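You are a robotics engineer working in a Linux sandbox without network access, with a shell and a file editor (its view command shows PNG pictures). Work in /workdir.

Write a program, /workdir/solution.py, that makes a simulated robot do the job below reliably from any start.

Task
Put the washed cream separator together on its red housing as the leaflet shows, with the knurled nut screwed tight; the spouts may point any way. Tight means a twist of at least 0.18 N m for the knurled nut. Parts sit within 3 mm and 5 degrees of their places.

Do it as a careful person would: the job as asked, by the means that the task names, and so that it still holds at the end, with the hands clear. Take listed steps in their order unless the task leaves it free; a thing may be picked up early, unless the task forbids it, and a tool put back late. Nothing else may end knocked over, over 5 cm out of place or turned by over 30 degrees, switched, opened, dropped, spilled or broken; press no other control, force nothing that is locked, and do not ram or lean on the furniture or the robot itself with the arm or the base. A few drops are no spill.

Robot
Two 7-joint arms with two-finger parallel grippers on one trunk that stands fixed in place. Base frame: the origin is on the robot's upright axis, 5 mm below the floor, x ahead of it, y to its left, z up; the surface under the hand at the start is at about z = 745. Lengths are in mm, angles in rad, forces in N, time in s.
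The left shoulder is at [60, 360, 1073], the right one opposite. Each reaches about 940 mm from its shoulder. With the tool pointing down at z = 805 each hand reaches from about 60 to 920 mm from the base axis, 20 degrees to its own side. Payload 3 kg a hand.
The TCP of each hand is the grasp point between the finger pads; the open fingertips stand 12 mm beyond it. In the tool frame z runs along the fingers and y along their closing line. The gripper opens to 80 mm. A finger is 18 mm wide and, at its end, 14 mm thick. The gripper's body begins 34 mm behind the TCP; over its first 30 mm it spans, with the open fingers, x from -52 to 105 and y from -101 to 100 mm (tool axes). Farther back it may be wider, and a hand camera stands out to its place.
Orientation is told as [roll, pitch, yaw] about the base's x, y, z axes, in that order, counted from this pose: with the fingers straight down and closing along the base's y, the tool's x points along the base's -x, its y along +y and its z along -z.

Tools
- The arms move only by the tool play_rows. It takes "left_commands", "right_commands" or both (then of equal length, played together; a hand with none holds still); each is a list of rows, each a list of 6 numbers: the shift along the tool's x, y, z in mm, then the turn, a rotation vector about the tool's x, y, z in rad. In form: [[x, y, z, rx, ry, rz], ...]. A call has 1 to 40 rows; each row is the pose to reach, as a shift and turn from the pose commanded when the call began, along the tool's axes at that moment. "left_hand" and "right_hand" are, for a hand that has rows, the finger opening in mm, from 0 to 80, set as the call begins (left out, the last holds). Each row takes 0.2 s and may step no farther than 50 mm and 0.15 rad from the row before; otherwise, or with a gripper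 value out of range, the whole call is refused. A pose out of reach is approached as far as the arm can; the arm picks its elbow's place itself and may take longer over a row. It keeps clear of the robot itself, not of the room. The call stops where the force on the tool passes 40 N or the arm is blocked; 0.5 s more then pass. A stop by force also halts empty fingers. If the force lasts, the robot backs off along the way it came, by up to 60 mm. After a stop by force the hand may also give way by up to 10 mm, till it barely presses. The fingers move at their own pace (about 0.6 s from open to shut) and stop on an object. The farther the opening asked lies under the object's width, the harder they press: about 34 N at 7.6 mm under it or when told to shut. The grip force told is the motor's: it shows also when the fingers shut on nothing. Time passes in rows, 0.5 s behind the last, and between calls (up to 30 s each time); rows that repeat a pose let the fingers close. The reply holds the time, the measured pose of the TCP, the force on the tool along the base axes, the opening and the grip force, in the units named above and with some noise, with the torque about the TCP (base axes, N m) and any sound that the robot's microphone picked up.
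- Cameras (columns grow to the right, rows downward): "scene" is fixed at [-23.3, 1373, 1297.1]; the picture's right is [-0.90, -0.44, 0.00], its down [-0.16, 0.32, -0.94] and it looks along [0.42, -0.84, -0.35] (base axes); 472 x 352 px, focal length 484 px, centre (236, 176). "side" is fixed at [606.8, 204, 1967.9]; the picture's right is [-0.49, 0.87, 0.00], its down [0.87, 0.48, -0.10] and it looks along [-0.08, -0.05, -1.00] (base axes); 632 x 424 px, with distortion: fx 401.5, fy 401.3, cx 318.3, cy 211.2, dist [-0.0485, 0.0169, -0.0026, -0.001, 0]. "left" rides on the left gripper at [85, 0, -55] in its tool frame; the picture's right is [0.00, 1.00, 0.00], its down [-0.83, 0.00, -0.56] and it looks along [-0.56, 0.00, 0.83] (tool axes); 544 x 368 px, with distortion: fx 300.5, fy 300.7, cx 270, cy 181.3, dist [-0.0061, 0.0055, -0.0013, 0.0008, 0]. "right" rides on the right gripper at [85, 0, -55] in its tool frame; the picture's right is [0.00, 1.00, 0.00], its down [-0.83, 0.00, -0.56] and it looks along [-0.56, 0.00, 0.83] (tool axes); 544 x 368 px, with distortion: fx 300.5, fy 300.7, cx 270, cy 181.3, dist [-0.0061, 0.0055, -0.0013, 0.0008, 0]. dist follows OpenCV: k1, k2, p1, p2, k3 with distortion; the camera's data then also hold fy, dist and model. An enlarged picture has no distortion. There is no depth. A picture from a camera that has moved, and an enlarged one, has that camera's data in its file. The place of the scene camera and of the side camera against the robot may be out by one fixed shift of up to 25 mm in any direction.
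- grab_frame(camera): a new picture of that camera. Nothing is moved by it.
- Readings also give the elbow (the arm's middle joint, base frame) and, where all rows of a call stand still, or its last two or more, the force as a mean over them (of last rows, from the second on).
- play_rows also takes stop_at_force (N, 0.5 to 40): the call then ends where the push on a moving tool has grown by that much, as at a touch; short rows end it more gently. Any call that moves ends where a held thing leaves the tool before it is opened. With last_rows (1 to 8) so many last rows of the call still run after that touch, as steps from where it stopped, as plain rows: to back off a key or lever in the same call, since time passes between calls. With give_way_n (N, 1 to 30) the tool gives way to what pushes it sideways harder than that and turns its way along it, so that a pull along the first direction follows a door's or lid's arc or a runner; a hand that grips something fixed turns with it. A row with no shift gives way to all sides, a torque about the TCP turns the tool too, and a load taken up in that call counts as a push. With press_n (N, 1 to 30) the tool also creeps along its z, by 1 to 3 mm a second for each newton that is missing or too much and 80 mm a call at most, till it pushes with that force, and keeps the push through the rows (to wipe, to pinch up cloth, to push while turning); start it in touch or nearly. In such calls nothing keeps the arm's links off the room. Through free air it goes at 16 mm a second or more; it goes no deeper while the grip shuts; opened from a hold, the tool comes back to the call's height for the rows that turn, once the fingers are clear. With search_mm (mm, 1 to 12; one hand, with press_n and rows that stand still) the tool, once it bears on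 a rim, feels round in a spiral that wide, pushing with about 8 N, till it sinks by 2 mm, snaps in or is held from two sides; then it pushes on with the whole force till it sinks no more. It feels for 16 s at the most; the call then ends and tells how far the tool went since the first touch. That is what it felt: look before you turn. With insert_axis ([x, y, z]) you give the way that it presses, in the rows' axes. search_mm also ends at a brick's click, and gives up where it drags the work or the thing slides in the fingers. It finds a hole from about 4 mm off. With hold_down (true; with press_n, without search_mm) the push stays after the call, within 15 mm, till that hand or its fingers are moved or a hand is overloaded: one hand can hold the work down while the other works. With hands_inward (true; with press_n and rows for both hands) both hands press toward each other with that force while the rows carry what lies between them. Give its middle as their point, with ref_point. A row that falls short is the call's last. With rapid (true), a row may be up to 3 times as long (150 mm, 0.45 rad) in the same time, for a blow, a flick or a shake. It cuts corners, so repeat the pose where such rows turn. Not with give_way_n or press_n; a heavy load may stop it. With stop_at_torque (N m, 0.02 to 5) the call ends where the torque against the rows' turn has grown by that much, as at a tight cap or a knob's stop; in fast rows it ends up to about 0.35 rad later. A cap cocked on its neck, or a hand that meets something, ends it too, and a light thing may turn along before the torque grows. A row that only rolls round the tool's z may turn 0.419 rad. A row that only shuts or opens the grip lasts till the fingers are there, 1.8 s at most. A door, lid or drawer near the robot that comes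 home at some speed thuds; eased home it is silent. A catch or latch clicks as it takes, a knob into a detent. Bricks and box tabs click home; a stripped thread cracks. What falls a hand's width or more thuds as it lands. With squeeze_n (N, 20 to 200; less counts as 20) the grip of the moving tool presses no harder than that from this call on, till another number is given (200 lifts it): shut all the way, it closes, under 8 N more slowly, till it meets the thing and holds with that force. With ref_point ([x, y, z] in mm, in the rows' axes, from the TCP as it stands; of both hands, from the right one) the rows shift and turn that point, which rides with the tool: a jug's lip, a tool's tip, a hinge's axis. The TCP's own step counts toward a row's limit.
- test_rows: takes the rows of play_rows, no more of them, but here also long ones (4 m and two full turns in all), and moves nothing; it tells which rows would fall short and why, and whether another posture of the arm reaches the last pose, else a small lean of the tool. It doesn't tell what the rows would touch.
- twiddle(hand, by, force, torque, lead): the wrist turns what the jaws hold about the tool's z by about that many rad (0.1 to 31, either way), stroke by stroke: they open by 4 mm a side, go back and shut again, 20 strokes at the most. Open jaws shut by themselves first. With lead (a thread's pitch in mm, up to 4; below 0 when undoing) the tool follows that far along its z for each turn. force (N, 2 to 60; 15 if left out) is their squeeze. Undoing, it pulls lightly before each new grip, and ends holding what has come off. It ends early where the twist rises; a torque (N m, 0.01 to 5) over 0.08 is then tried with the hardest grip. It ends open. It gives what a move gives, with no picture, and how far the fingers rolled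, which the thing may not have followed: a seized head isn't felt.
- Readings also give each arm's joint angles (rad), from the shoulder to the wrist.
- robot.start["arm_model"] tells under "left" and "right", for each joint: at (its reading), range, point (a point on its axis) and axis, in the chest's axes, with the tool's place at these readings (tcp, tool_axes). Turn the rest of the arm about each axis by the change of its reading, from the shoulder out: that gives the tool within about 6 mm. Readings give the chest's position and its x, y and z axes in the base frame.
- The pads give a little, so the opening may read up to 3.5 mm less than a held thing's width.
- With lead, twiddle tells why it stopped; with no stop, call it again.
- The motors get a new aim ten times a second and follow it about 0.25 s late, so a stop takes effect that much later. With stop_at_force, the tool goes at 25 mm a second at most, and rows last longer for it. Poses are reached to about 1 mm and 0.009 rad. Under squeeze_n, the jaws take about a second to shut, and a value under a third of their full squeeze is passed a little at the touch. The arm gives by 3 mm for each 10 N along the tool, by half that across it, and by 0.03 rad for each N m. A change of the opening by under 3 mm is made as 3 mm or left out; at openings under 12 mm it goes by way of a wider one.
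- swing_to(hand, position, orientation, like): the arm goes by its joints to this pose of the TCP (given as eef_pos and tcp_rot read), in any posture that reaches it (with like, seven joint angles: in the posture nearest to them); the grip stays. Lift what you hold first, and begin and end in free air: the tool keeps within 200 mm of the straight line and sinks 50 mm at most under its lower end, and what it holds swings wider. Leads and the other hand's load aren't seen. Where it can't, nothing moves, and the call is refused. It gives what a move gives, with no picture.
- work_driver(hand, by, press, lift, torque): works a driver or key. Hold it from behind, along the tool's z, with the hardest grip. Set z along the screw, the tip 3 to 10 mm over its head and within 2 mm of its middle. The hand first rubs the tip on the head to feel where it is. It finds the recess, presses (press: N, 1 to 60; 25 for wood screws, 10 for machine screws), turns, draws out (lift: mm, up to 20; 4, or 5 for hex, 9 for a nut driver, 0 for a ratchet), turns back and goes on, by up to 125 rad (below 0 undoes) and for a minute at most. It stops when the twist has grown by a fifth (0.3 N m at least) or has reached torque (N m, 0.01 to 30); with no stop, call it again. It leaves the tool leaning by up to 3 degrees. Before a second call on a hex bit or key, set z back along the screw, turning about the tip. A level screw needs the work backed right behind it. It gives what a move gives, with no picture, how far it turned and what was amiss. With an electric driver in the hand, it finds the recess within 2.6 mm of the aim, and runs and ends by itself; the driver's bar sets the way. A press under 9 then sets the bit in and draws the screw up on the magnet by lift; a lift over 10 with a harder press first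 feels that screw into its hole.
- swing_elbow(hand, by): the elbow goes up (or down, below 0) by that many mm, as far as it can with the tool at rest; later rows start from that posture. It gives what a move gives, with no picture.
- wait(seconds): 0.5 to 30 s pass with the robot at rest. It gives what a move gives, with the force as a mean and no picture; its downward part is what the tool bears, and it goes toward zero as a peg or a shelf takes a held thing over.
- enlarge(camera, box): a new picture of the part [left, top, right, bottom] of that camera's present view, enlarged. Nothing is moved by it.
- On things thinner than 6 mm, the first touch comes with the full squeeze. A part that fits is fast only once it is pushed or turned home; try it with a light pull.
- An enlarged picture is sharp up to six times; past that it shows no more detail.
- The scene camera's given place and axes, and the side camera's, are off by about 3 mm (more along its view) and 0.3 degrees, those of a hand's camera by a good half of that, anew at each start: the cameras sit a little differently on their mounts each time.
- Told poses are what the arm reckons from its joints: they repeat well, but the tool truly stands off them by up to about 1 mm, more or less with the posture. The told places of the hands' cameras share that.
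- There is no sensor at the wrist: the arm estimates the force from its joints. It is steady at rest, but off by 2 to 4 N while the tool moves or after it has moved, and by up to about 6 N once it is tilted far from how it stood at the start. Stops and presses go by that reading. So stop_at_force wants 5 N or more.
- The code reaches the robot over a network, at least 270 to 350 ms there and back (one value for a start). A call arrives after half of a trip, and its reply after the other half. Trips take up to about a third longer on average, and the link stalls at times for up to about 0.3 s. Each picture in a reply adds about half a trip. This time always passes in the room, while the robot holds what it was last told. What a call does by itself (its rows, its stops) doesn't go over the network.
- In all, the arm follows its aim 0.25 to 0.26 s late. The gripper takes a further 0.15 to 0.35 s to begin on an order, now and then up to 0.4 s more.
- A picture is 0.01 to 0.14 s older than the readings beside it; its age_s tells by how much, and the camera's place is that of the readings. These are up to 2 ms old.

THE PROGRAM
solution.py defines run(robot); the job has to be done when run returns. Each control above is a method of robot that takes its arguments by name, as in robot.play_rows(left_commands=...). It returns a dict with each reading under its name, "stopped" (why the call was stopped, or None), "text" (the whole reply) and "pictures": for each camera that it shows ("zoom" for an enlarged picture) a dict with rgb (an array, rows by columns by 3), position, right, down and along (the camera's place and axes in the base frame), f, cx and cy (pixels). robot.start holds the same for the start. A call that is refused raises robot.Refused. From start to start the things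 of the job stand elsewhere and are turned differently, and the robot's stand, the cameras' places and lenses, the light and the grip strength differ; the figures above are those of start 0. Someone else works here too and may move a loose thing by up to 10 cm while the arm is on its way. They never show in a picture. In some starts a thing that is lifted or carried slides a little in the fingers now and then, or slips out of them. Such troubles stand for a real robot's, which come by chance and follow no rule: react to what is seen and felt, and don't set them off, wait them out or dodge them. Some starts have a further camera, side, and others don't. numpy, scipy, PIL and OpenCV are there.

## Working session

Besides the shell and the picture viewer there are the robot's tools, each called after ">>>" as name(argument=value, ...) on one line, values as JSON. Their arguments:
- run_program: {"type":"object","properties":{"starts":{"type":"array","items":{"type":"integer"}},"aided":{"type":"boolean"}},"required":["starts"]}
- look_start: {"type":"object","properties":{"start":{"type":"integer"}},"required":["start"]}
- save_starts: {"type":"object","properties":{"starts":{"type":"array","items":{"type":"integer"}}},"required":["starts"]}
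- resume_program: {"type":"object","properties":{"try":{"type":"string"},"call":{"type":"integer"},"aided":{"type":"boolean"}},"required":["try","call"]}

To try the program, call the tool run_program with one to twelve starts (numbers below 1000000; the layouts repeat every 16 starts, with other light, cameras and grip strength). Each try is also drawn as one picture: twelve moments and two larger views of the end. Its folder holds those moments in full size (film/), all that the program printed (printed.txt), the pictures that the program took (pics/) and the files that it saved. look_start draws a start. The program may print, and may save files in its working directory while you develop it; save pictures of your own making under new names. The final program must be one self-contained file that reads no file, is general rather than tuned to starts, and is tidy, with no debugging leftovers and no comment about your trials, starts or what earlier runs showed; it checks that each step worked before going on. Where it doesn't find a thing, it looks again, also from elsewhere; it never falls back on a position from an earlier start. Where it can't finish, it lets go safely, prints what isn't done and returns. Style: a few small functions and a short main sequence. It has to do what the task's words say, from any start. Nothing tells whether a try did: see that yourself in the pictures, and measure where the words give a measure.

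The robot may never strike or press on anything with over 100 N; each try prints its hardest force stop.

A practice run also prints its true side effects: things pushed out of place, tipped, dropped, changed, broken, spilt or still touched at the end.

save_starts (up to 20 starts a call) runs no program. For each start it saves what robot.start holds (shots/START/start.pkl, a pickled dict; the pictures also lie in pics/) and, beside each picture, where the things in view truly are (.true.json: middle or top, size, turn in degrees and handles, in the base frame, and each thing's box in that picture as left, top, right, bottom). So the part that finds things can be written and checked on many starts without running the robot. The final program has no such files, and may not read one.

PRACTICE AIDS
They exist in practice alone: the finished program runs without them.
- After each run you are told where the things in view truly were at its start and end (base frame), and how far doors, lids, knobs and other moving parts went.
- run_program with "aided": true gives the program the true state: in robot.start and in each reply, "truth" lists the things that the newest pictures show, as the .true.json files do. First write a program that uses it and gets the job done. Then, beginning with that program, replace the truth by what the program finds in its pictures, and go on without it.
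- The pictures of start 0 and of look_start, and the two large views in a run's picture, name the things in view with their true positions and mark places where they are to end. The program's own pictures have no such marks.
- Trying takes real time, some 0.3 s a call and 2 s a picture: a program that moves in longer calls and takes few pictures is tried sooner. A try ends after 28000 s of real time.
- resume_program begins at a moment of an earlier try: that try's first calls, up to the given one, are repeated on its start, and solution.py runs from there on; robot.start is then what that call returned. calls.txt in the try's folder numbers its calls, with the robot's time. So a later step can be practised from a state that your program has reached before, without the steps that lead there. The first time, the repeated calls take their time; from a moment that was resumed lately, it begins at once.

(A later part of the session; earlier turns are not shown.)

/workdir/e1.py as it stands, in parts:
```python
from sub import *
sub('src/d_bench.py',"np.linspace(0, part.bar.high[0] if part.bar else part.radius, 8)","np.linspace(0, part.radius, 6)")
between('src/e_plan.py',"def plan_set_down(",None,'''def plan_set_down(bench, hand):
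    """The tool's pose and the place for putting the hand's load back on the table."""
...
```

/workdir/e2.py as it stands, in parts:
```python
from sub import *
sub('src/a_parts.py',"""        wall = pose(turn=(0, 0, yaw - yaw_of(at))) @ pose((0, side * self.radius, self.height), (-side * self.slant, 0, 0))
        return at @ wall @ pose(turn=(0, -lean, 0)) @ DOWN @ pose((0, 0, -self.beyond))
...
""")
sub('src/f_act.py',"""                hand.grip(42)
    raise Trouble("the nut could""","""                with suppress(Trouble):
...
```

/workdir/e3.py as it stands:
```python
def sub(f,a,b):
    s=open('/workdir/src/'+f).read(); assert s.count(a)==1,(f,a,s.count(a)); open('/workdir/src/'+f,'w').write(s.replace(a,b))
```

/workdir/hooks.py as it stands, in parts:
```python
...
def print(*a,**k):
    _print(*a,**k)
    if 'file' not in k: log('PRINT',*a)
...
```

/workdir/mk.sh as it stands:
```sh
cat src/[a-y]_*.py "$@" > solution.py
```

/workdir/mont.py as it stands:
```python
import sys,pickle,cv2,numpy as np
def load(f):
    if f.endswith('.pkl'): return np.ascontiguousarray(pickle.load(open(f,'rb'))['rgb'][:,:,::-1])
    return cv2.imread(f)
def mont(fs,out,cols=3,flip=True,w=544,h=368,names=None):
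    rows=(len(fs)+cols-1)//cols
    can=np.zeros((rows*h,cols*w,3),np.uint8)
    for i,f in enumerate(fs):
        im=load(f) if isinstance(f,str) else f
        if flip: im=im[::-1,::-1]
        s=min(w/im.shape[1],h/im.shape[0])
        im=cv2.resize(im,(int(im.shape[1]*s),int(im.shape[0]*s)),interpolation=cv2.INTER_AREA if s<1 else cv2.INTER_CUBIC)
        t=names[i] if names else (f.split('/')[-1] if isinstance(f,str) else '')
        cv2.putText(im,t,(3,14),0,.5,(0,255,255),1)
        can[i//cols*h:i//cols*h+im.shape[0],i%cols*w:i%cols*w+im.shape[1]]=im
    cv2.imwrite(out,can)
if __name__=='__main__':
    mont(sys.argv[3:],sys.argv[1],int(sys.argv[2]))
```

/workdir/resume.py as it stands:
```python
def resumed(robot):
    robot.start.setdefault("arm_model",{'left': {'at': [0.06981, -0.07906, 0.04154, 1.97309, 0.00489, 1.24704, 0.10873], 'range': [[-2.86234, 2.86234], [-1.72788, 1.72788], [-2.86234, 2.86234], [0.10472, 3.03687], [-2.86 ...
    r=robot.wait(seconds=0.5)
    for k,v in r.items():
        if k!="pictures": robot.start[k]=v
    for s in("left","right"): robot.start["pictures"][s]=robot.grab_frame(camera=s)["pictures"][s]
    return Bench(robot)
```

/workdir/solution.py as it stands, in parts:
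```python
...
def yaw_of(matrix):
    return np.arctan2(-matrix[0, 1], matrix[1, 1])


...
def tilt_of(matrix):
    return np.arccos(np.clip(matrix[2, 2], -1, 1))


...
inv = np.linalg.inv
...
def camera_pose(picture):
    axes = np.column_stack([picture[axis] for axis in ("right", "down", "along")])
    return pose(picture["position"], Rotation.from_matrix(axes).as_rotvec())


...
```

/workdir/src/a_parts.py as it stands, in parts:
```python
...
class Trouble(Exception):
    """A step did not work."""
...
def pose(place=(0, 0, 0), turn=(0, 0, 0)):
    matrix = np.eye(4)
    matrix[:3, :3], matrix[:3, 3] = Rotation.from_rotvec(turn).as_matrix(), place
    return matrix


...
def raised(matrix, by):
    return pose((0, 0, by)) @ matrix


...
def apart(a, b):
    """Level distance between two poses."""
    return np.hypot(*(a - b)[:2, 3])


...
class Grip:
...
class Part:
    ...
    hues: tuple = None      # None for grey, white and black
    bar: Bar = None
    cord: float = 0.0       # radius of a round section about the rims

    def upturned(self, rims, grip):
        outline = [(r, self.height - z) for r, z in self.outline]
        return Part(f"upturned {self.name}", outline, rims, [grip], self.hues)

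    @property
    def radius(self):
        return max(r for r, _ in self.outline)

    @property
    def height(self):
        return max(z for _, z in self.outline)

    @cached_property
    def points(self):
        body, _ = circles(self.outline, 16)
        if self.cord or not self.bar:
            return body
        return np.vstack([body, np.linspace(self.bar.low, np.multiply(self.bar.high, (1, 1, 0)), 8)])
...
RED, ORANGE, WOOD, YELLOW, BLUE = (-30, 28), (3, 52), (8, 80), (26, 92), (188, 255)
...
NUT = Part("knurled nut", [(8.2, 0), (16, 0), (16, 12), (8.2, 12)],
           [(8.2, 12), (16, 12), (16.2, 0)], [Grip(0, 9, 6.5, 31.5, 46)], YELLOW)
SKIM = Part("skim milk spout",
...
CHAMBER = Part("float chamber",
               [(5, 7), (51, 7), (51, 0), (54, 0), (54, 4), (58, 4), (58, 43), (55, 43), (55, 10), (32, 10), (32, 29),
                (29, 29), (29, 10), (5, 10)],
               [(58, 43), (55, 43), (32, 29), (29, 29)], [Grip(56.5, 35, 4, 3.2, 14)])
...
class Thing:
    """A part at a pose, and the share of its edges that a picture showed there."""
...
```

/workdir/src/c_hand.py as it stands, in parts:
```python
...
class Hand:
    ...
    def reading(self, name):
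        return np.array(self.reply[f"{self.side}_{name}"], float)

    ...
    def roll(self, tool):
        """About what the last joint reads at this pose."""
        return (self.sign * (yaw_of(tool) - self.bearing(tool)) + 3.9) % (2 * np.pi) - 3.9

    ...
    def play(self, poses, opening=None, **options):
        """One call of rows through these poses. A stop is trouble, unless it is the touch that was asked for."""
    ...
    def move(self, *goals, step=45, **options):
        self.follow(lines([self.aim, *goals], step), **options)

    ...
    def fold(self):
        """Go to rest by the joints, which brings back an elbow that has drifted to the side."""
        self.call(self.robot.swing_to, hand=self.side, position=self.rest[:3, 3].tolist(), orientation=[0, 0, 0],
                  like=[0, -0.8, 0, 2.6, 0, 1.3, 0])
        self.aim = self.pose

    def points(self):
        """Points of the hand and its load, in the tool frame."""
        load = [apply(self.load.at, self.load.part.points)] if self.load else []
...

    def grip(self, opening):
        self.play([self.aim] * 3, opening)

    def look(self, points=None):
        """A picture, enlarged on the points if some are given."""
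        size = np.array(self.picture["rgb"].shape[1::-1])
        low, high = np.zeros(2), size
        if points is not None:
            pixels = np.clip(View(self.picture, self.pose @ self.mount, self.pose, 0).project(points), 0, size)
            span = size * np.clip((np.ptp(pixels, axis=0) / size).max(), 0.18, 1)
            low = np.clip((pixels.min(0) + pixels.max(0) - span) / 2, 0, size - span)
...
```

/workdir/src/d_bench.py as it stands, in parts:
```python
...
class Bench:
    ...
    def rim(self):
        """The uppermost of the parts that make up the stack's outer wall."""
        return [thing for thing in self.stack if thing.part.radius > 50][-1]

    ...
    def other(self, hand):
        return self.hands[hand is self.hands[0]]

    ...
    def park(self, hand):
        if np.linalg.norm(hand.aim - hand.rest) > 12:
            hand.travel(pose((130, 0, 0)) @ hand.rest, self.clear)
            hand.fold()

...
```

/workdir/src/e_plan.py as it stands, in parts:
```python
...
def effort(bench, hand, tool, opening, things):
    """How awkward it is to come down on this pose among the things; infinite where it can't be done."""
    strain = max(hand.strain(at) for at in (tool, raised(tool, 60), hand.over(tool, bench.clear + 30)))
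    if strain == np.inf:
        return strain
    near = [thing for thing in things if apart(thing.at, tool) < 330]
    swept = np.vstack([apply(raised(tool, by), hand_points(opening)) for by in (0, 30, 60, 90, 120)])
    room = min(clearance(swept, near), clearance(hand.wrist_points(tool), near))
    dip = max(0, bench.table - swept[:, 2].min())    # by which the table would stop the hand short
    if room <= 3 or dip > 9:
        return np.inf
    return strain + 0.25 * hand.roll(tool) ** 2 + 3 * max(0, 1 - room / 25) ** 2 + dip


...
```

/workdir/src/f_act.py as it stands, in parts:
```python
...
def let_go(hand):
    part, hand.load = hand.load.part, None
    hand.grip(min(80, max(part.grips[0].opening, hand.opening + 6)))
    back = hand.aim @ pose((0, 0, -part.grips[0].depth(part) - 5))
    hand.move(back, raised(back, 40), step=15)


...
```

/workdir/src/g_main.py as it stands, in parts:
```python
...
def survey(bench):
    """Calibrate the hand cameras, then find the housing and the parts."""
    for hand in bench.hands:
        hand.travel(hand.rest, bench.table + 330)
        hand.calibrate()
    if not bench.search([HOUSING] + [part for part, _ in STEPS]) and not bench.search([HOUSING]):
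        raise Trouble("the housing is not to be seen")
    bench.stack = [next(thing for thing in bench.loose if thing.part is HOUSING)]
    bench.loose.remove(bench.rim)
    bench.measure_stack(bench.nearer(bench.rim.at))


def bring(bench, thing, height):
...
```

View /workdir/pics/m1.png

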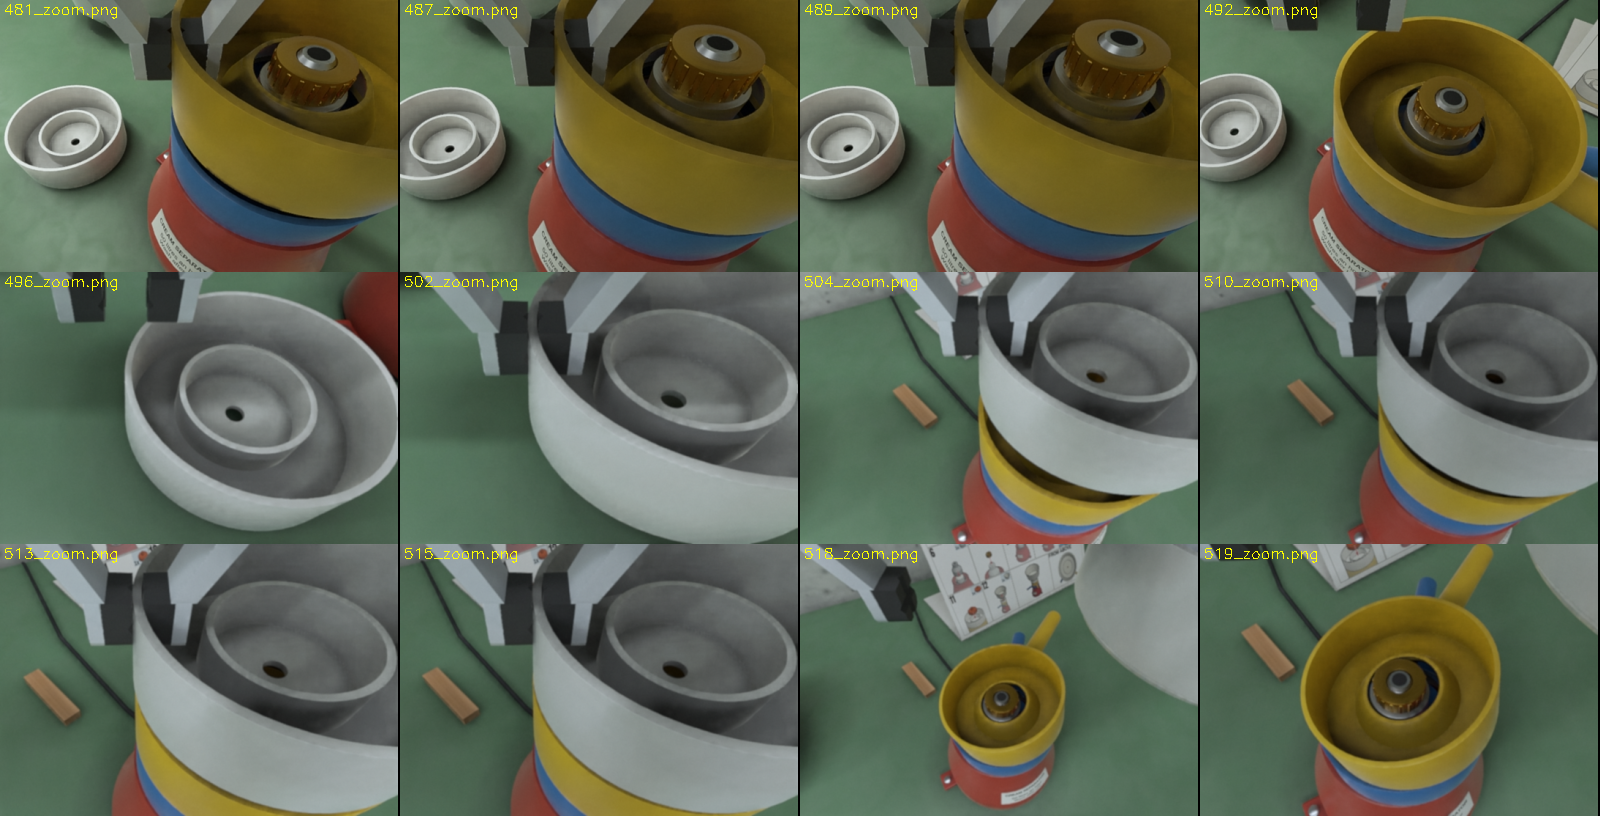

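```bash
cd /workdir && sed -n 445,515p runs/054_start414/calls.txt | tr '\n' ';'; echo; python3 - <<'E'
import glob,json,numpy as np
np.set_printoptions(precision=2,suppress=True)
import solution as S
fs=sorted(glob.glob('runs/054_start414/pics/*_zoom.json'))
calls=[l.split() for l in open('runs/054_start414/calls.txt') if 'enlarge' in l]
m=S.camera_pose(dict(position=[85,0,-55],right=[0,1,0],down=[-.83,0,-.56],along=[-.56,0,.83]))
for f,c in list(zip(fs,calls))[-36:]:
    j=json.load(open(f)); t=S.camera_pose(j)@np.linalg.inv(m)
    print(f[-13:-10],c[:2],j.get('camera'),t[:3,3].round(),'yaw %.2f'%S.yaw_of(t),'lean %.2f'%(np.pi-S.tilt_of(t)))
E
```

```text
445 762.1 s enlarge;446 768.0 s play_rows;447 770.7 s play_rows;448 771.0 s enlarge;449 772.7 s play_rows;450 773.9 s play_rows;451 777.9 s play_rows;452 778.2 s enlarge;453 780.4 s play_rows;454 782.2 s play_rows;455 782.5 s enlarge;456 786.3 s play_rows;457 786.6 s enlarge;458 790.6 s play_rows;459 790.9 s enlarge;460 793.9 s play_rows;461 795.9 s play_rows;462 796.2 s enlarge;463 796.9 s enlarge;464 801.8 s play_rows;465 803.2 s play_rows;466 804.8 s play_rows;467 805.1 s enlarge;468 805.6 s enlarge;469 809.9 s play_rows;470 810.1 s enlarge;471 810.6 s enlarge;472 815.6 s play_rows;473 815.9 s enlarge;474 816.4 s enlarge;475 820.6 s play_rows;476 820.9 s enlarge;477 821.4 s enlarge;478 825.8 s play_rows;479 830.5 s swing_to;480 832.7 s play_rows;481 834.9 s play_rows;482 836.7 s swing_to;483 840.5 s play_rows;484 840.8 s enlarge;485 841.3 s enlarge;486 845.5 s play_rows;487 845.8 s enlarge;488 846.2 s enlarge;489 851.3 s play_rows;490 851.6 s enlarge;491 852.0 s enlarge;492 856.3 s play_rows;493 856.6 s enlarge;494 857.1 s enlarge;495 861.6 s play_rows;496 864.0 s swing_to;497 866.2 s play_rows;498 866.5 s enlarge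;499 869.1 s play_rows;500 871.0 s swing_to;501 873.3 s play_rows;502 873.6 s enlarge;503 874.3 s enlarge;504 879.0 s play_rows;505 879.3 s enlarge;506 883.3 s play_rows;507 883.6 s enlarge;508 885.8 s play_rows;509 887.0 s play_rows;510 890.1 s play_rows;511 891.3 s play_rows;512 892.5 s play_rows;513 893.7 s play_rows;514 895.5 s play_rows;515 898.3 s play_rows;
490 ['438', '751.5'] None [290. 352. 821.] yaw -0.04 lean 0.30
497 ['445', '762.1'] None [294. 354. 799.] yaw -0.04 lean 0.30
500 ['448', '771.0'] None [ 534. -162. 1017.] yaw -1.83 lean 0.29
504 ['452', '778.2'] None [ 534. -162.  964.] yaw -1.83 lean 0.30
507 ['455', '782.5'] None [ 532. -165. 1016.] yaw -1.83 lean 0.29
509 ['457', '786.6'] None [ 594.  -72. 1067.] yaw -0.58 lean 0.24
511 ['459', '790.9'] None [608. 325. 906.] yaw 0.00 lean 0.23
515 ['462', '796.2'] None [ 508.  325. 1144.] yaw -0.08 lean 0.25
516 ['463', '796.9'] None [ 508.  325. 1144.] yaw -0.08 lean 0.25
520 ['467', '805.1'] None [ 522. -145. 1159.] yaw -0.84 lean 0.01
521 ['468', '805.6'] None [ 522. -145. 1159.] yaw -0.84 lean 0.01
523 ['470', '810.1'] None [ 515. -156. 1159.] yaw -0.24 lean 0.00
524 ['471', '810.6'] None [ 515. -156. 1159.] yaw -0.24 lean 0.00
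526 ['473', '815.9'] None [ 532. -142. 1159.] yaw -1.43 lean 0.01
527 ['474', '816.4'] None [ 532. -142. 1159.] yaw -1.43 lean 0.01
529 ['476', '820.9'] None [ 521. -146. 1044.] yaw -0.83 lean 0.00
530 ['477', '821.4'] None [ 521. -146. 1044.] yaw -0.83 lean 0.00
538 ['484', '840.8'] None [ 520. -146. 1162.] yaw -0.83 lean 0.01
539 ['485', '841.3'] None [ 520. -146. 1162.] yaw -0.83 lean 0.01
541 ['487', '845.8'] None [ 515. -156. 1160.] yaw -0.24 lean 0.01
542 ['488', '846.2'] None [ 515. -156. 1160.] yaw -0.24 lean 0.01
544 ['490', '851.6'] None [ 532. -142. 1159.] yaw -1.43 lean 0.00
545 ['491', '852.0'] None [ 532. -142. 1159.] yaw -1.43 lean 0.00
547 ['493', '856.6'] None [ 522. -146. 1044.] yaw -0.83 lean 0.00
548 ['494', '857.1'] None [ 522. -146. 1044.] yaw -0.83 lean 0.00
552 ['498', '866.5'] None [ 362. -180. 1145.] yaw 0.54 lean 0.25
556 ['502', '873.6'] None [ 401.  381. 1145.] yaw 0.06 lean 0.24
557 ['503', '874.3'] None [ 400.  381. 1145.] yaw 0.06 lean 0.24
560 ['505', '879.3'] None [ 569.  -62. 1068.] yaw -0.33 lean 0.24
562 ['507', '883.6'] None [620. 305. 905.] yaw 0.51 lean 0.23
571 ['516', '898.6'] None [621. 305. 866.] yaw 0.51 lean 0.23
574 ['519', '905.9'] None [ 571.  -61. 1089.] yaw -0.33 lean 0.24
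580 ['525', '914.6'] None [ 572.  -60. 1070.] yaw -0.33 lean 0.24
585 ['530', '921.0'] None [ 571.  -59. 1064.] yaw -0.34 lean 0.24
587 ['532', '923.0'] None [ 571.  -59. 1062.] yaw -0.34 lean 0.24
591 ['535', '927.9'] None [ 573.  -51. 1136.] yaw -0.34 lean 0.24
```

```bash
cd /workdir && python3 - <<'E'
from e3 import sub
sub('c_hand.py','''    def grip(self, opening):
        self.play([self.aim] * 3, opening)
''','''    def grip(self, opening):
        """Set the fingers. If a jolt halts them and the hand has kept its place, they are told once more."""
        start = self.pose
        try:
            self.play([self.aim] * 3, opening)
        except Trouble:
            if np.linalg.norm(self.pose - start) > 4:
                raise
            self.play([self.aim] * 3, opening)
''')
sub('c_hand.py','''                  like=[0, -0.8, 0, 2.6, 0, 1.3, 0])
        self.aim = self.pose
''','''                  like=[0, -0.8, 0, 2.6, 0, 1.3, 0])
        self.aim = self.pose
        if not self.at_rest:
            raise Trouble(f"the {self.side} hand did not come to rest")
''')
sub('c_hand.py','''    @property
    def held(self):''','''    @property
    def at_rest(self):
        return np.linalg.norm(self.aim - self.rest) < 12

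    @property
    def held(self):''')
sub('d_bench.py','if np.linalg.norm(hand.aim - hand.rest) > 12:','if not hand.at_rest:')
sub('f_act.py','''    part, hand.load = hand.load.part, None
    hand.grip(min(80, max(part.grips[0].opening, hand.opening + 6)))
''','''    part = hand.load.part
    hand.grip(min(80, max(part.grips[0].opening, hand.opening + 6)))
    hand.load = None
''')
sub('g_main.py','''    bench.loose.remove(bench.rim)
''','''    bench.loose.remove(bench.rim)
    for hand in bench.hands:    # a resting hand has to leave the other one room round the stack
        hand.rest[1, 3] = hand.sign * max(hand.sign * hand.rest[1, 3], hand.sign * bench.rim.at[1, 3] + 330)
''')
sub('e_plan.py','''    return strain + 0.25 * hand.roll(tool) ** 2 + 3 * max(0, 1 - room / 25) ** 2 + dip
''','''    by_other_hand = apart(tool, bench.other(hand).rest) < 250
    return strain + 0.25 * hand.roll(tool) ** 2 + 3 * max(0, 1 - room / 25) ** 2 + dip + 5 * by_other_hand
''')
sub('a_parts.py','[Grip(0, 9, 6.5, 31.5, 46)], YELLOW','[Grip(0, 9, 6.5, 31.5, 46, lean=0.5)], YELLOW')
E
cat > r9.py <<'E'


def run(robot):
    print(robot.start.get('text'))
    bench=resumed(robot)
    hand=bench.hands[0]
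    print(hand.pose[:3,3],hand.opening)
    hand.load=Thing(CHAMBER,pose())
    let_go(hand)
    print(hand.pose[:3,3],hand.opening)
    r=robot.grab_frame(camera=hand.side)
    for t in r.get('truth',[]): print(t['name'],t['centre'],t.get('tilt'))
E
sh mk.sh hooks.py resume.py r9.py
```

```text
(no output)
```

>>> resume_program(try="054_start418", call=464, aided=true)

```text
start 418: the simulator could not run this start; take another
```

>>> resume_program(try="054_start418", call=464)

```text
start 418: the program ran to its end; ended at 829 s after 6 calls; force stops 1, the hardest at 40 N; side effects: sep chamber is still touched; picture: runs/056_start418/film.png
truly, at the start (base frame, mm): bowl base middle [503.0, 69.0, 785.0], turned -79.0 degrees; rubber ring middle [869.0, 189.0, 756.0], turned -71.0 degrees; cone disc middle [541.0, -50.0, 752.0], turned 166.0 degrees; cone disc middle [589.0, -463.0, 752.0], turned -43.0 degrees; cone disc middle [502.0, -234.0, 752.0], turned 172.0 degrees; cone disc middle [555.0, -322.0, 752.0], turned -77.0 degrees; necked disc middle [620.0, -160.0, 759.0], turned -143.0 degrees; bowl hood middle [476.0, 429.0, 774.0], turned -35.0 degrees; skim milk spout middle [795.0, -110.0, 761.0], turned -63.0 degrees; cream spout middle [735.0, -373.0, 765.0], turned -102.0 degrees; float chamber middle [596.0, 267.0, 764.0], turned -111.0 degrees; float middle [433.0, 189.0, 757.0], turned -23.0 degrees; milk tank middle [809.0, 481.0, 801.0], turned -82.0 degrees; knurled nut middle [656.0, -33.0, 748.0], turned 35.0 degrees
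truly, at the end (base frame, mm): bowl base middle [676.0, 95.0, 878.0], turned -68.0 degrees; rubber ring middle [677.0, 95.0, 843.0], turned -124.0 degrees; cone disc middle [676.0, 95.0, 854.0], turned 170.0 degrees; cone disc middle [677.0, 95.0, 872.0], turned 6.0 degrees; cone disc middle [676.0, 95.0, 860.0], turned -170.0 degrees; necked disc middle [677.0, 96.0, 885.0], turned -129.0 degrees; bowl hood middle [676.0, 95.0, 877.0], turned -68.0 degrees; skim milk spout middle [710.0, 70.0, 871.0], turned -33.0 degrees; cream spout middle [704.0, 59.0, 913.0], turned -50.0 degrees; float chamber middle [676.0, 90.0, 1023.0], turned -139.0 degrees; float middle [433.0, 189.0, 757.0], turned -23.0 degrees; milk tank middle [809.0, 481.0, 801.0], turned -82.0 degrees; knurled nut middle [676.0, 95.0, 914.0], turned -1.0 degrees; ring rest middle [869.0, 189.0, 748.0], turned 19.0 degrees
time_s: 821.8
left_eef_pos: [699.3, 147.4, 960.7]
left_tcp_rot: [0.002, -0.002, -0.405]
left_contact_force: [-0.1, 0.0, 0.1]
left_mean force: [-0.9, -0.47, 3.16]
left_ft_torque: [-0.11, 0.02, -0.02]
left_opening: 10.5
left_finger_force: 0.2
left_joint angles: [0.18, 0.492, 0.166, 1.676, -0.096, 0.979, -0.026]
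left_elbow: [275.0, 306.9, 1313.0]
right_eef_pos: [380.0, -320.3, 1143.3]
right_tcp_rot: [-0.004, 0.002, -0.002]
right_contact_force: [0.0, -0.3, 1.3]
right_mean force: [-0.67, -0.73, 0.4]
right_ft_torque: [0.15, -0.11, -0.1]
right_opening: 13.6
right_finger_force: 0.0
right_joint angles: [0.03, -0.763, 0.075, 2.564, 0.051, 1.34, 0.073]
right_elbow: [-99.0, -358.1, 1358.0]
left joints allow a turn about the tool's z of: [4.014, -2.269]
chest position: [-0.1, -0.1, 1073.2]
chest axes: [[1.0, 0.0, 0.0001], [0.0, 1.0, 0.0], [-0.0001, 0.0, 1.0]]
stops so far: 1, the hardest at 40 N
stopped in row 1 (left hand): the force on the tool passed its limit at 40 N (the readings are from after the stop); the commanded pose is now the measured one
[699.3 147.6 960.5] 10.5
[ 698.5  147.3 1021.5] 16.4
```

```bash
cd /workdir && cat > r9.py <<'E'


def run(robot):
    bench=resumed(robot)
    hand=bench.hands[0]
    def show(t):
        robot.grab_frame(camera='left'); print(t,hand.pose[:3,3],hand.opening,hand.reading('contact_force'),hand.reading('finger_force'))
    hand.grip(0); show('shut')
    hand.grip(14); show('open')
    hand.move(raised(hand.aim,6),step=2); show('up')
    hand.move(raised(hand.aim,10),step=2); show('up')
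E
sh mk.sh hooks.py resume.py r9.py
```

```text
(no output)
```

>>> resume_program(try="054_start418", call=464)

```text
start 418: the program ran to its end; ended at 834 s after 11 calls; force stops 1, the hardest at 40 N; side effects: sep chamber is still touched; picture: runs/057_start418/film.png
truly, at the start (base frame, mm): bowl base middle [503.0, 69.0, 785.0], turned -79.0 degrees; rubber ring middle [869.0, 189.0, 756.0], turned -71.0 degrees; cone disc middle [541.0, -50.0, 752.0], turned 166.0 degrees; cone disc middle [589.0, -463.0, 752.0], turned -43.0 degrees; cone disc middle [502.0, -234.0, 752.0], turned 172.0 degrees; cone disc middle [555.0, -322.0, 752.0], turned -77.0 degrees; necked disc middle [620.0, -160.0, 759.0], turned -143.0 degrees; bowl hood middle [476.0, 429.0, 774.0], turned -35.0 degrees; skim milk spout middle [795.0, -110.0, 761.0], turned -63.0 degrees; cream spout middle [735.0, -373.0, 765.0], turned -102.0 degrees; float chamber middle [596.0, 267.0, 764.0], turned -111.0 degrees; float middle [433.0, 189.0, 757.0], turned -23.0 degrees; milk tank middle [809.0, 481.0, 801.0], turned -82.0 degrees; knurled nut middle [656.0, -33.0, 748.0], turned 35.0 degrees
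truly, at the end (base frame, mm): bowl base middle [676.0, 95.0, 878.0], turned -68.0 degrees; bowl hood middle [676.0, 95.0, 877.0], turned -68.0 degrees; skim milk spout middle [710.0, 70.0, 871.0], turned -33.0 degrees; cream spout middle [703.0, 58.0, 914.0], turned -49.0 degrees; float chamber middle [676.0, 90.0, 978.0], turned -139.0 degrees; float middle [433.0, 189.0, 757.0], turned -23.0 degrees; milk tank middle [809.0, 481.0, 801.0], turned -82.0 degrees; knurled nut middle [676.0, 95.0, 914.0], turned -1.0 degrees; ring rest middle [869.0, 189.0, 748.0], turned 19.0 degrees
shut [699.4 147.6 960.4] 4.7 [-0.3  0.3  0.3] 37.0
open [698.6 147.1 960.4] 14.6 [ 0.  -0.3 -0.4] 0.0
up [698.7 147.3 966.5] 14.6 [-1.   0.4 -0.3] 0.0
up [699.4 146.7 976.4] 14.6 [-1.6  0.3 -1.6] 0.0
```

```bash
cd /workdir && ls runs/056_start418/pics runs/057_start418/pics | grep png | tr '\n' ' '; python3 mont.py pics/m1.png 3 $(ls runs/057_start418/pics/*_left.png | tail -5) $(ls runs/056_start418/pics/*_left.png | tail -1)
```

```text
519_left.png 520_right.png 523_left.png 520_left.png 521_right.png 523_left.png 525_left.png 527_left.png 529_left.png 
```

View /workdir/pics/m1.png

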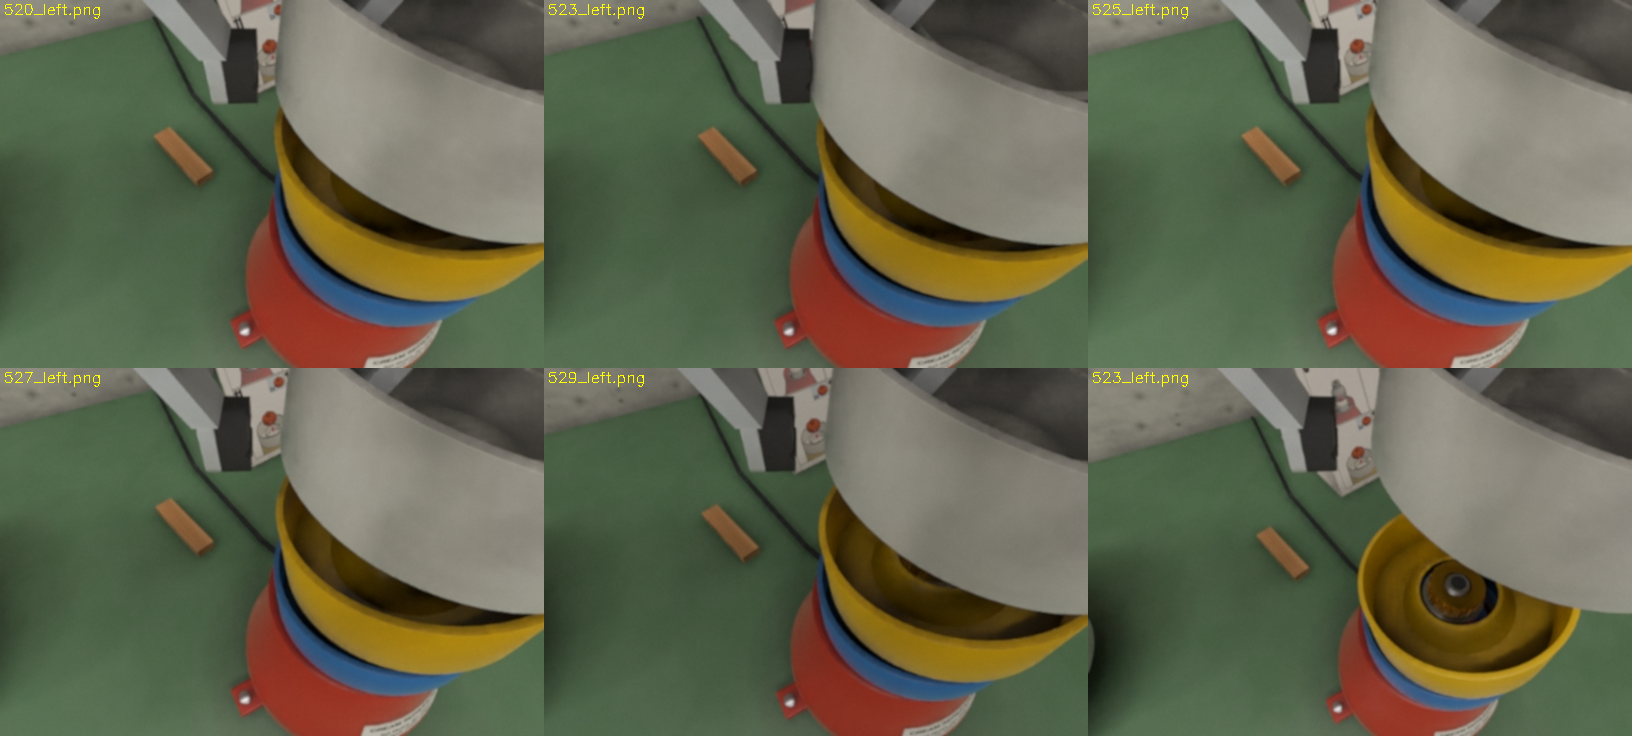

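```bash
cd /workdir && cat > r9.py <<'E'


def run(robot):
    bench=resumed(robot)
    hand=bench.hands[0]
    def show(t):
        robot.grab_frame(camera='left'); print(t,hand.pose[:3,3],hand.opening,hand.reading('contact_force'),hand.reading('ft_torque').tolist(),hand.reading('finger_force'),hand.reply['stopped'])
    show('start')
    with suppress(Trouble): hand.play([hand.aim]*3,14)
    show('open')
    hand.move(raised(hand.aim,40),step=10); show('up')
E
sh mk.sh hooks.py resume.py r9.py
```

```text
(no output)
```

>>> resume_program(try="054_start418", call=463)

```text
start 418: the program ran to its end; ended at 828 s after 8 calls; force stops 0; side effects: none; picture: runs/058_start418/film.png
truly, at the start (base frame, mm): bowl base middle [503.0, 69.0, 785.0], turned -79.0 degrees; rubber ring middle [869.0, 189.0, 756.0], turned -71.0 degrees; cone disc middle [541.0, -50.0, 752.0], turned 166.0 degrees; cone disc middle [589.0, -463.0, 752.0], turned -43.0 degrees; cone disc middle [502.0, -234.0, 752.0], turned 172.0 degrees; cone disc middle [555.0, -322.0, 752.0], turned -77.0 degrees; necked disc middle [620.0, -160.0, 759.0], turned -143.0 degrees; bowl hood middle [476.0, 429.0, 774.0], turned -35.0 degrees; skim milk spout middle [795.0, -110.0, 761.0], turned -63.0 degrees; cream spout middle [735.0, -373.0, 765.0], turned -102.0 degrees; float chamber middle [596.0, 267.0, 764.0], turned -111.0 degrees; float middle [433.0, 189.0, 757.0], turned -23.0 degrees; milk tank middle [809.0, 481.0, 801.0], turned -82.0 degrees; knurled nut middle [656.0, -33.0, 748.0], turned 35.0 degrees
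truly, at the end (base frame, mm): bowl base middle [677.0, 96.0, 878.0], turned -71.0 degrees; rubber ring middle [677.0, 96.0, 843.0], turned -126.0 degrees; cone disc middle [677.0, 96.0, 854.0], turned 168.0 degrees; cone disc middle [677.0, 95.0, 872.0], turned 1.0 degrees; cone disc middle [677.0, 95.0, 860.0], turned -172.0 degrees; necked disc middle [677.0, 95.0, 885.0], turned -131.0 degrees; bowl hood middle [676.0, 96.0, 877.0], turned -71.0 degrees; skim milk spout middle [708.0, 66.0, 869.0], turned -43.0 degrees; cream spout middle [689.0, 54.0, 903.0], turned -74.0 degrees; float chamber middle [677.0, 96.0, 940.0], turned -139.0 degrees; float middle [433.0, 189.0, 757.0], turned -23.0 degrees; milk tank middle [809.0, 481.0, 801.0], turned -82.0 degrees; knurled nut middle [677.0, 96.0, 914.0], turned -3.0 degrees; ring rest middle [869.0, 189.0, 748.0], turned 19.0 degrees
start [698.9 147.4 960.6] 3.4 [-0.5 -1.4  0.5] [0.01, 0.1, 0.18] 37.6 None
open [698.9 147.5 960.7] 14.3 [-0.6 -1.1  1.3] [-0.07, 0.13, 0.19] 0.0 None
up [ 699.1  147.1 1000.2] 14.3 [-1.6 -1.2 -1.3] [-0.06, -0.08, 0.0] 0.0 None
```

```bash
cd /workdir && cat > r9.py <<'E'


def run(robot):
    bench=resumed(robot)
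    hand=bench.hands[0]
    def show(t):
        robot.grab_frame(camera='left'); robot.enlarge(camera='right',box=[0,120,200,255]); print(t,hand.pose[:3,3],hand.opening,hand.reading('contact_force'),hand.reading('ft_torque').tolist(),hand.reading('finger_force'),hand.reply['stopped'],[l for l in hand.reply['text'].split('\n') if 'ound' in l or 'mean' in l])
    show('start')
    hand.reply=robot.wait(seconds=5); show('wait')
    hand.reply=robot.wait(seconds=5); show('wait')
E
sh mk.sh hooks.py resume.py r9.py
```

```text
(no output)
```

>>> resume_program(try="054_start418", call=463)

```text
start 418: the program ran to its end; ended at 838 s after 11 calls; force stops 0; side effects: sep chamber is still touched; picture: runs/059_start418/film.png
truly, at the start (base frame, mm): bowl base middle [503.0, 69.0, 785.0], turned -79.0 degrees; rubber ring middle [869.0, 189.0, 756.0], turned -71.0 degrees; cone disc middle [541.0, -50.0, 752.0], turned 166.0 degrees; cone disc middle [589.0, -463.0, 752.0], turned -43.0 degrees; cone disc middle [502.0, -234.0, 752.0], turned 172.0 degrees; cone disc middle [555.0, -322.0, 752.0], turned -77.0 degrees; necked disc middle [620.0, -160.0, 759.0], turned -143.0 degrees; bowl hood middle [476.0, 429.0, 774.0], turned -35.0 degrees; skim milk spout middle [795.0, -110.0, 761.0], turned -63.0 degrees; cream spout middle [735.0, -373.0, 765.0], turned -102.0 degrees; float chamber middle [596.0, 267.0, 764.0], turned -111.0 degrees; float middle [433.0, 189.0, 757.0], turned -23.0 degrees; milk tank middle [809.0, 481.0, 801.0], turned -82.0 degrees; knurled nut middle [656.0, -33.0, 748.0], turned 35.0 degrees
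truly, at the end (base frame, mm): skim milk spout middle [708.0, 66.0, 869.0], turned -43.0 degrees; cream spout middle [689.0, 54.0, 903.0], turned -74.0 degrees; float chamber middle [676.0, 96.0, 943.0], turned -139.0 degrees; float middle [433.0, 189.0, 757.0], turned -23.0 degrees; milk tank middle [809.0, 481.0, 801.0], turned -82.0 degrees; knurled nut middle [677.0, 96.0, 914.0], turned -3.0 degrees; ring rest middle [869.0, 189.0, 748.0], turned 19.0 degrees
start [699.  147.4 960.5] 3.4 [-0.5 -1.3  0.5] [-0.01, 0.13, 0.17] 37.2 None ['left_mean force: [-0.51, -1.28, 0.44]', 'right_mean force: [-0.65, -0.73, 0.41]']
wait [699.  147.4 960.5] 3.4 [-0.6 -1.3  0.6] [-0.01, 0.11, 0.17] 37.0 None ['left_mean force: [-0.55, -1.21, 0.53]', 'right_mean force: [-0.64, -0.69, 0.41]']
wait [699.  147.4 960.5] 3.4 [-0.5 -1.3  0.4] [-0.02, 0.13, 0.16] 36.9 None ['left_mean force: [-0.5, -1.27, 0.48]', 'right_mean force: [-0.67, -0.64, 0.39]']
```

```bash
cd /workdir && sh mk.sh hooks.py && python3 -c "import solution"
```

```text
(no output)
```

>>> run_program(starts=[414,412,400], aided=true)

```text
start 414: the program ran to its end; ended at 1189 s after 661 calls; force stops 0; side effects: none; picture: runs/060_start414/film.png
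truly, at the start (base frame, mm): bowl base middle [380.0, -204.0, 788.0], turned 90.0 degrees; rubber ring middle [721.0, -52.0, 759.0], turned -72.0 degrees; cone disc middle [493.0, -333.0, 755.0], turned -26.0 degrees; cone disc middle [478.0, -712.0, 755.0], turned 66.0 degrees; cone disc middle [388.0, -528.0, 755.0], turned 94.0 degrees; cone disc middle [437.0, -615.0, 755.0], turned 138.0 degrees; necked disc middle [632.0, -111.0, 762.0], turned 5.0 degrees; bowl hood middle [344.0, 172.0, 777.0], turned -40.0 degrees; skim milk spout middle [642.0, -389.0, 764.0], turned -83.0 degrees; cream spout middle [550.0, -507.0, 768.0], turned 97.0 degrees; float chamber middle [360.0, -38.0, 767.0], turned -81.0 degrees; float middle [292.0, 353.0, 760.0], turned 73.0 degrees; milk tank middle [610.0, 220.0, 804.0], turned -16.0 degrees; knurled nut middle [720.0, -196.0, 751.0], turned 178.0 degrees; ring rest middle [721.0, -52.0, 751.0], turned 18.0 degrees
truly, at the end (base frame, mm): rubber ring middle [536.0, -160.0, 846.0], turned 58.0 degrees; cone disc middle [535.0, -160.0, 857.0], turned 100.0 degrees; cone disc middle [535.0, -161.0, 875.0], turned -96.0 degrees; cone disc middle [535.0, -161.0, 863.0], turned -81.0 degrees; cone disc middle [535.0, -161.0, 869.0], turned -61.0 degrees; necked disc middle [535.0, -161.0, 888.0], turned -124.0 degrees; bowl hood middle [535.0, -161.0, 880.0], turned 81.0 degrees; skim milk spout middle [561.0, -197.0, 872.0], turned -55.0 degrees; cream spout middle [494.0, -173.0, 906.0], turned -164.0 degrees; float chamber middle [537.0, -161.0, 943.0], turned -103.0 degrees; float middle [535.0, -160.0, 946.0], turned -9.0 degrees; milk tank middle [536.0, -161.0, 1016.0], turned -89.0 degrees; knurled nut middle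 [535.0, -161.0, 917.0], turned -77.0 degrees
milk tank: it does not show on its seat
The separator is put together.

start 412: the program ran to its end; ended at 951 s after 521 calls; force stops 0; side effects: none; picture: runs/060_start412/film.png
truly, at the start (base frame, mm): bowl base middle [604.0, -1.0, 783.0], turned -164.0 degrees; rubber ring middle [819.0, 109.0, 754.0], turned -107.0 degrees; cone disc middle [556.0, -173.0, 750.0], turned 96.0 degrees; cone disc middle [593.0, -286.0, 750.0], turned 95.0 degrees; cone disc middle [586.0, -478.0, 750.0], turned -61.0 degrees; cone disc middle [609.0, -362.0, 750.0], turned -84.0 degrees; necked disc middle [703.0, -223.0, 757.0], turned 7.0 degrees; bowl hood middle [518.0, 404.0, 772.0], turned 81.0 degrees; skim milk spout middle [876.0, -137.0, 759.0], turned 100.0 degrees; cream spout middle [761.0, -410.0, 763.0], turned 103.0 degrees; float chamber middle [559.0, 128.0, 762.0], turned 6.0 degrees; float middle [550.0, 301.0, 755.0], turned 151.0 degrees; milk tank middle [773.0, 365.0, 799.0], turned -77.0 degrees; knurled nut middle [885.0, -324.0, 746.0], turned 85.0 degrees; ring rest middle [819.0, 109.0, 746.0], turned -17.0 degrees
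truly, at the end (base frame, mm): bowl base middle [747.0, -14.0, 876.0], turned 85.0 degrees; rubber ring middle [747.0, -14.0, 841.0], turned 153.0 degrees; cone disc middle [747.0, -13.0, 852.0], turned -3.0 degrees; cone disc middle [748.0, -14.0, 858.0], turned 9.0 degrees; cone disc middle [748.0, -14.0, 870.0], turned -125.0 degrees; cone disc middle [747.0, -13.0, 864.0], turned -161.0 degrees; necked disc middle [747.0, -13.0, 883.0], turned -82.0 degrees; skim milk spout middle [771.0, 22.0, 867.0], turned 56.0 degrees; cream spout middle [704.0, -26.0, 901.0], turned -165.0 degrees; float chamber middle [747.0, -15.0, 938.0], turned 10.0 degrees; float middle [747.0, -14.0, 941.0], turned 130.0 degrees; milk tank middle [747.0, -14.0, 1011.0], turned -94.0 degrees; knurled nut middle [747.0, -14.0, 912.0], turned -57.0 degrees
float chamber: the float chamber is no longer where it was
The separator is put together.

start 400: the program ran to its end; ended at 903 s after 508 calls; force stops 0; side effects: none; picture: runs/060_start400/film.png
truly, at the start (base frame, mm): bowl base middle [355.0, 213.0, 788.0], turned -92.0 degrees; rubber ring middle [713.0, 275.0, 759.0], turned -90.0 degrees; cone disc middle [417.0, 93.0, 754.0], turned 5.0 degrees; cone disc middle [545.0, -368.0, 754.0], turned 120.0 degrees; cone disc middle [365.0, -117.0, 754.0], turned -76.0 degrees; cone disc middle [359.0, -216.0, 754.0], turned -20.0 degrees; necked disc middle [374.0, -8.0, 761.0], turned 154.0 degrees; bowl hood middle [348.0, 665.0, 776.0], turned 97.0 degrees; skim milk spout middle [646.0, -44.0, 763.0], turned -87.0 degrees; cream spout middle [540.0, -139.0, 767.0], turned 94.0 degrees; float chamber middle [441.0, 362.0, 766.0], turned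 -64.0 degrees; float middle [455.0, 516.0, 759.0], turned 28.0 degrees; milk tank middle [715.0, 556.0, 804.0], turned 108.0 degrees; knurled nut middle [544.0, 51.0, 751.0], turned -90.0 degrees; leaflet middle [856.0, -161.0, 877.0], turned -96.0 degrees; ring rest middle [713.0, 275.0, 751.0], turned 0.0 degrees
truly, at the end (base frame, mm): bowl base middle [552.0, 189.0, 881.0], turned 59.0 degrees; rubber ring middle [552.0, 189.0, 846.0], turned 58.0 degrees; cone disc middle [553.0, 189.0, 856.0], turned 149.0 degrees; cone disc middle [553.0, 190.0, 862.0], turned 77.0 degrees; cone disc middle [553.0, 189.0, 868.0], turned 147.0 degrees; necked disc middle [553.0, 190.0, 887.0], turned -61.0 degrees; bowl hood middle [553.0, 189.0, 879.0], turned 175.0 degrees; skim milk spout middle [566.0, 148.0, 871.0], turned -70.0 degrees; cream spout middle [508.0, 190.0, 905.0], turned 179.0 degrees; float chamber middle [552.0, 190.0, 942.0], turned -98.0 degrees; float middle [552.0, 190.0, 945.0], turned -12.0 degrees; milk tank middle [552.0, 190.0, 1016.0], turned 72.0 degrees; knurled nut middle [552.0, 189.0, 916.0], turned -48.0 degrees
The separator is put together.
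```

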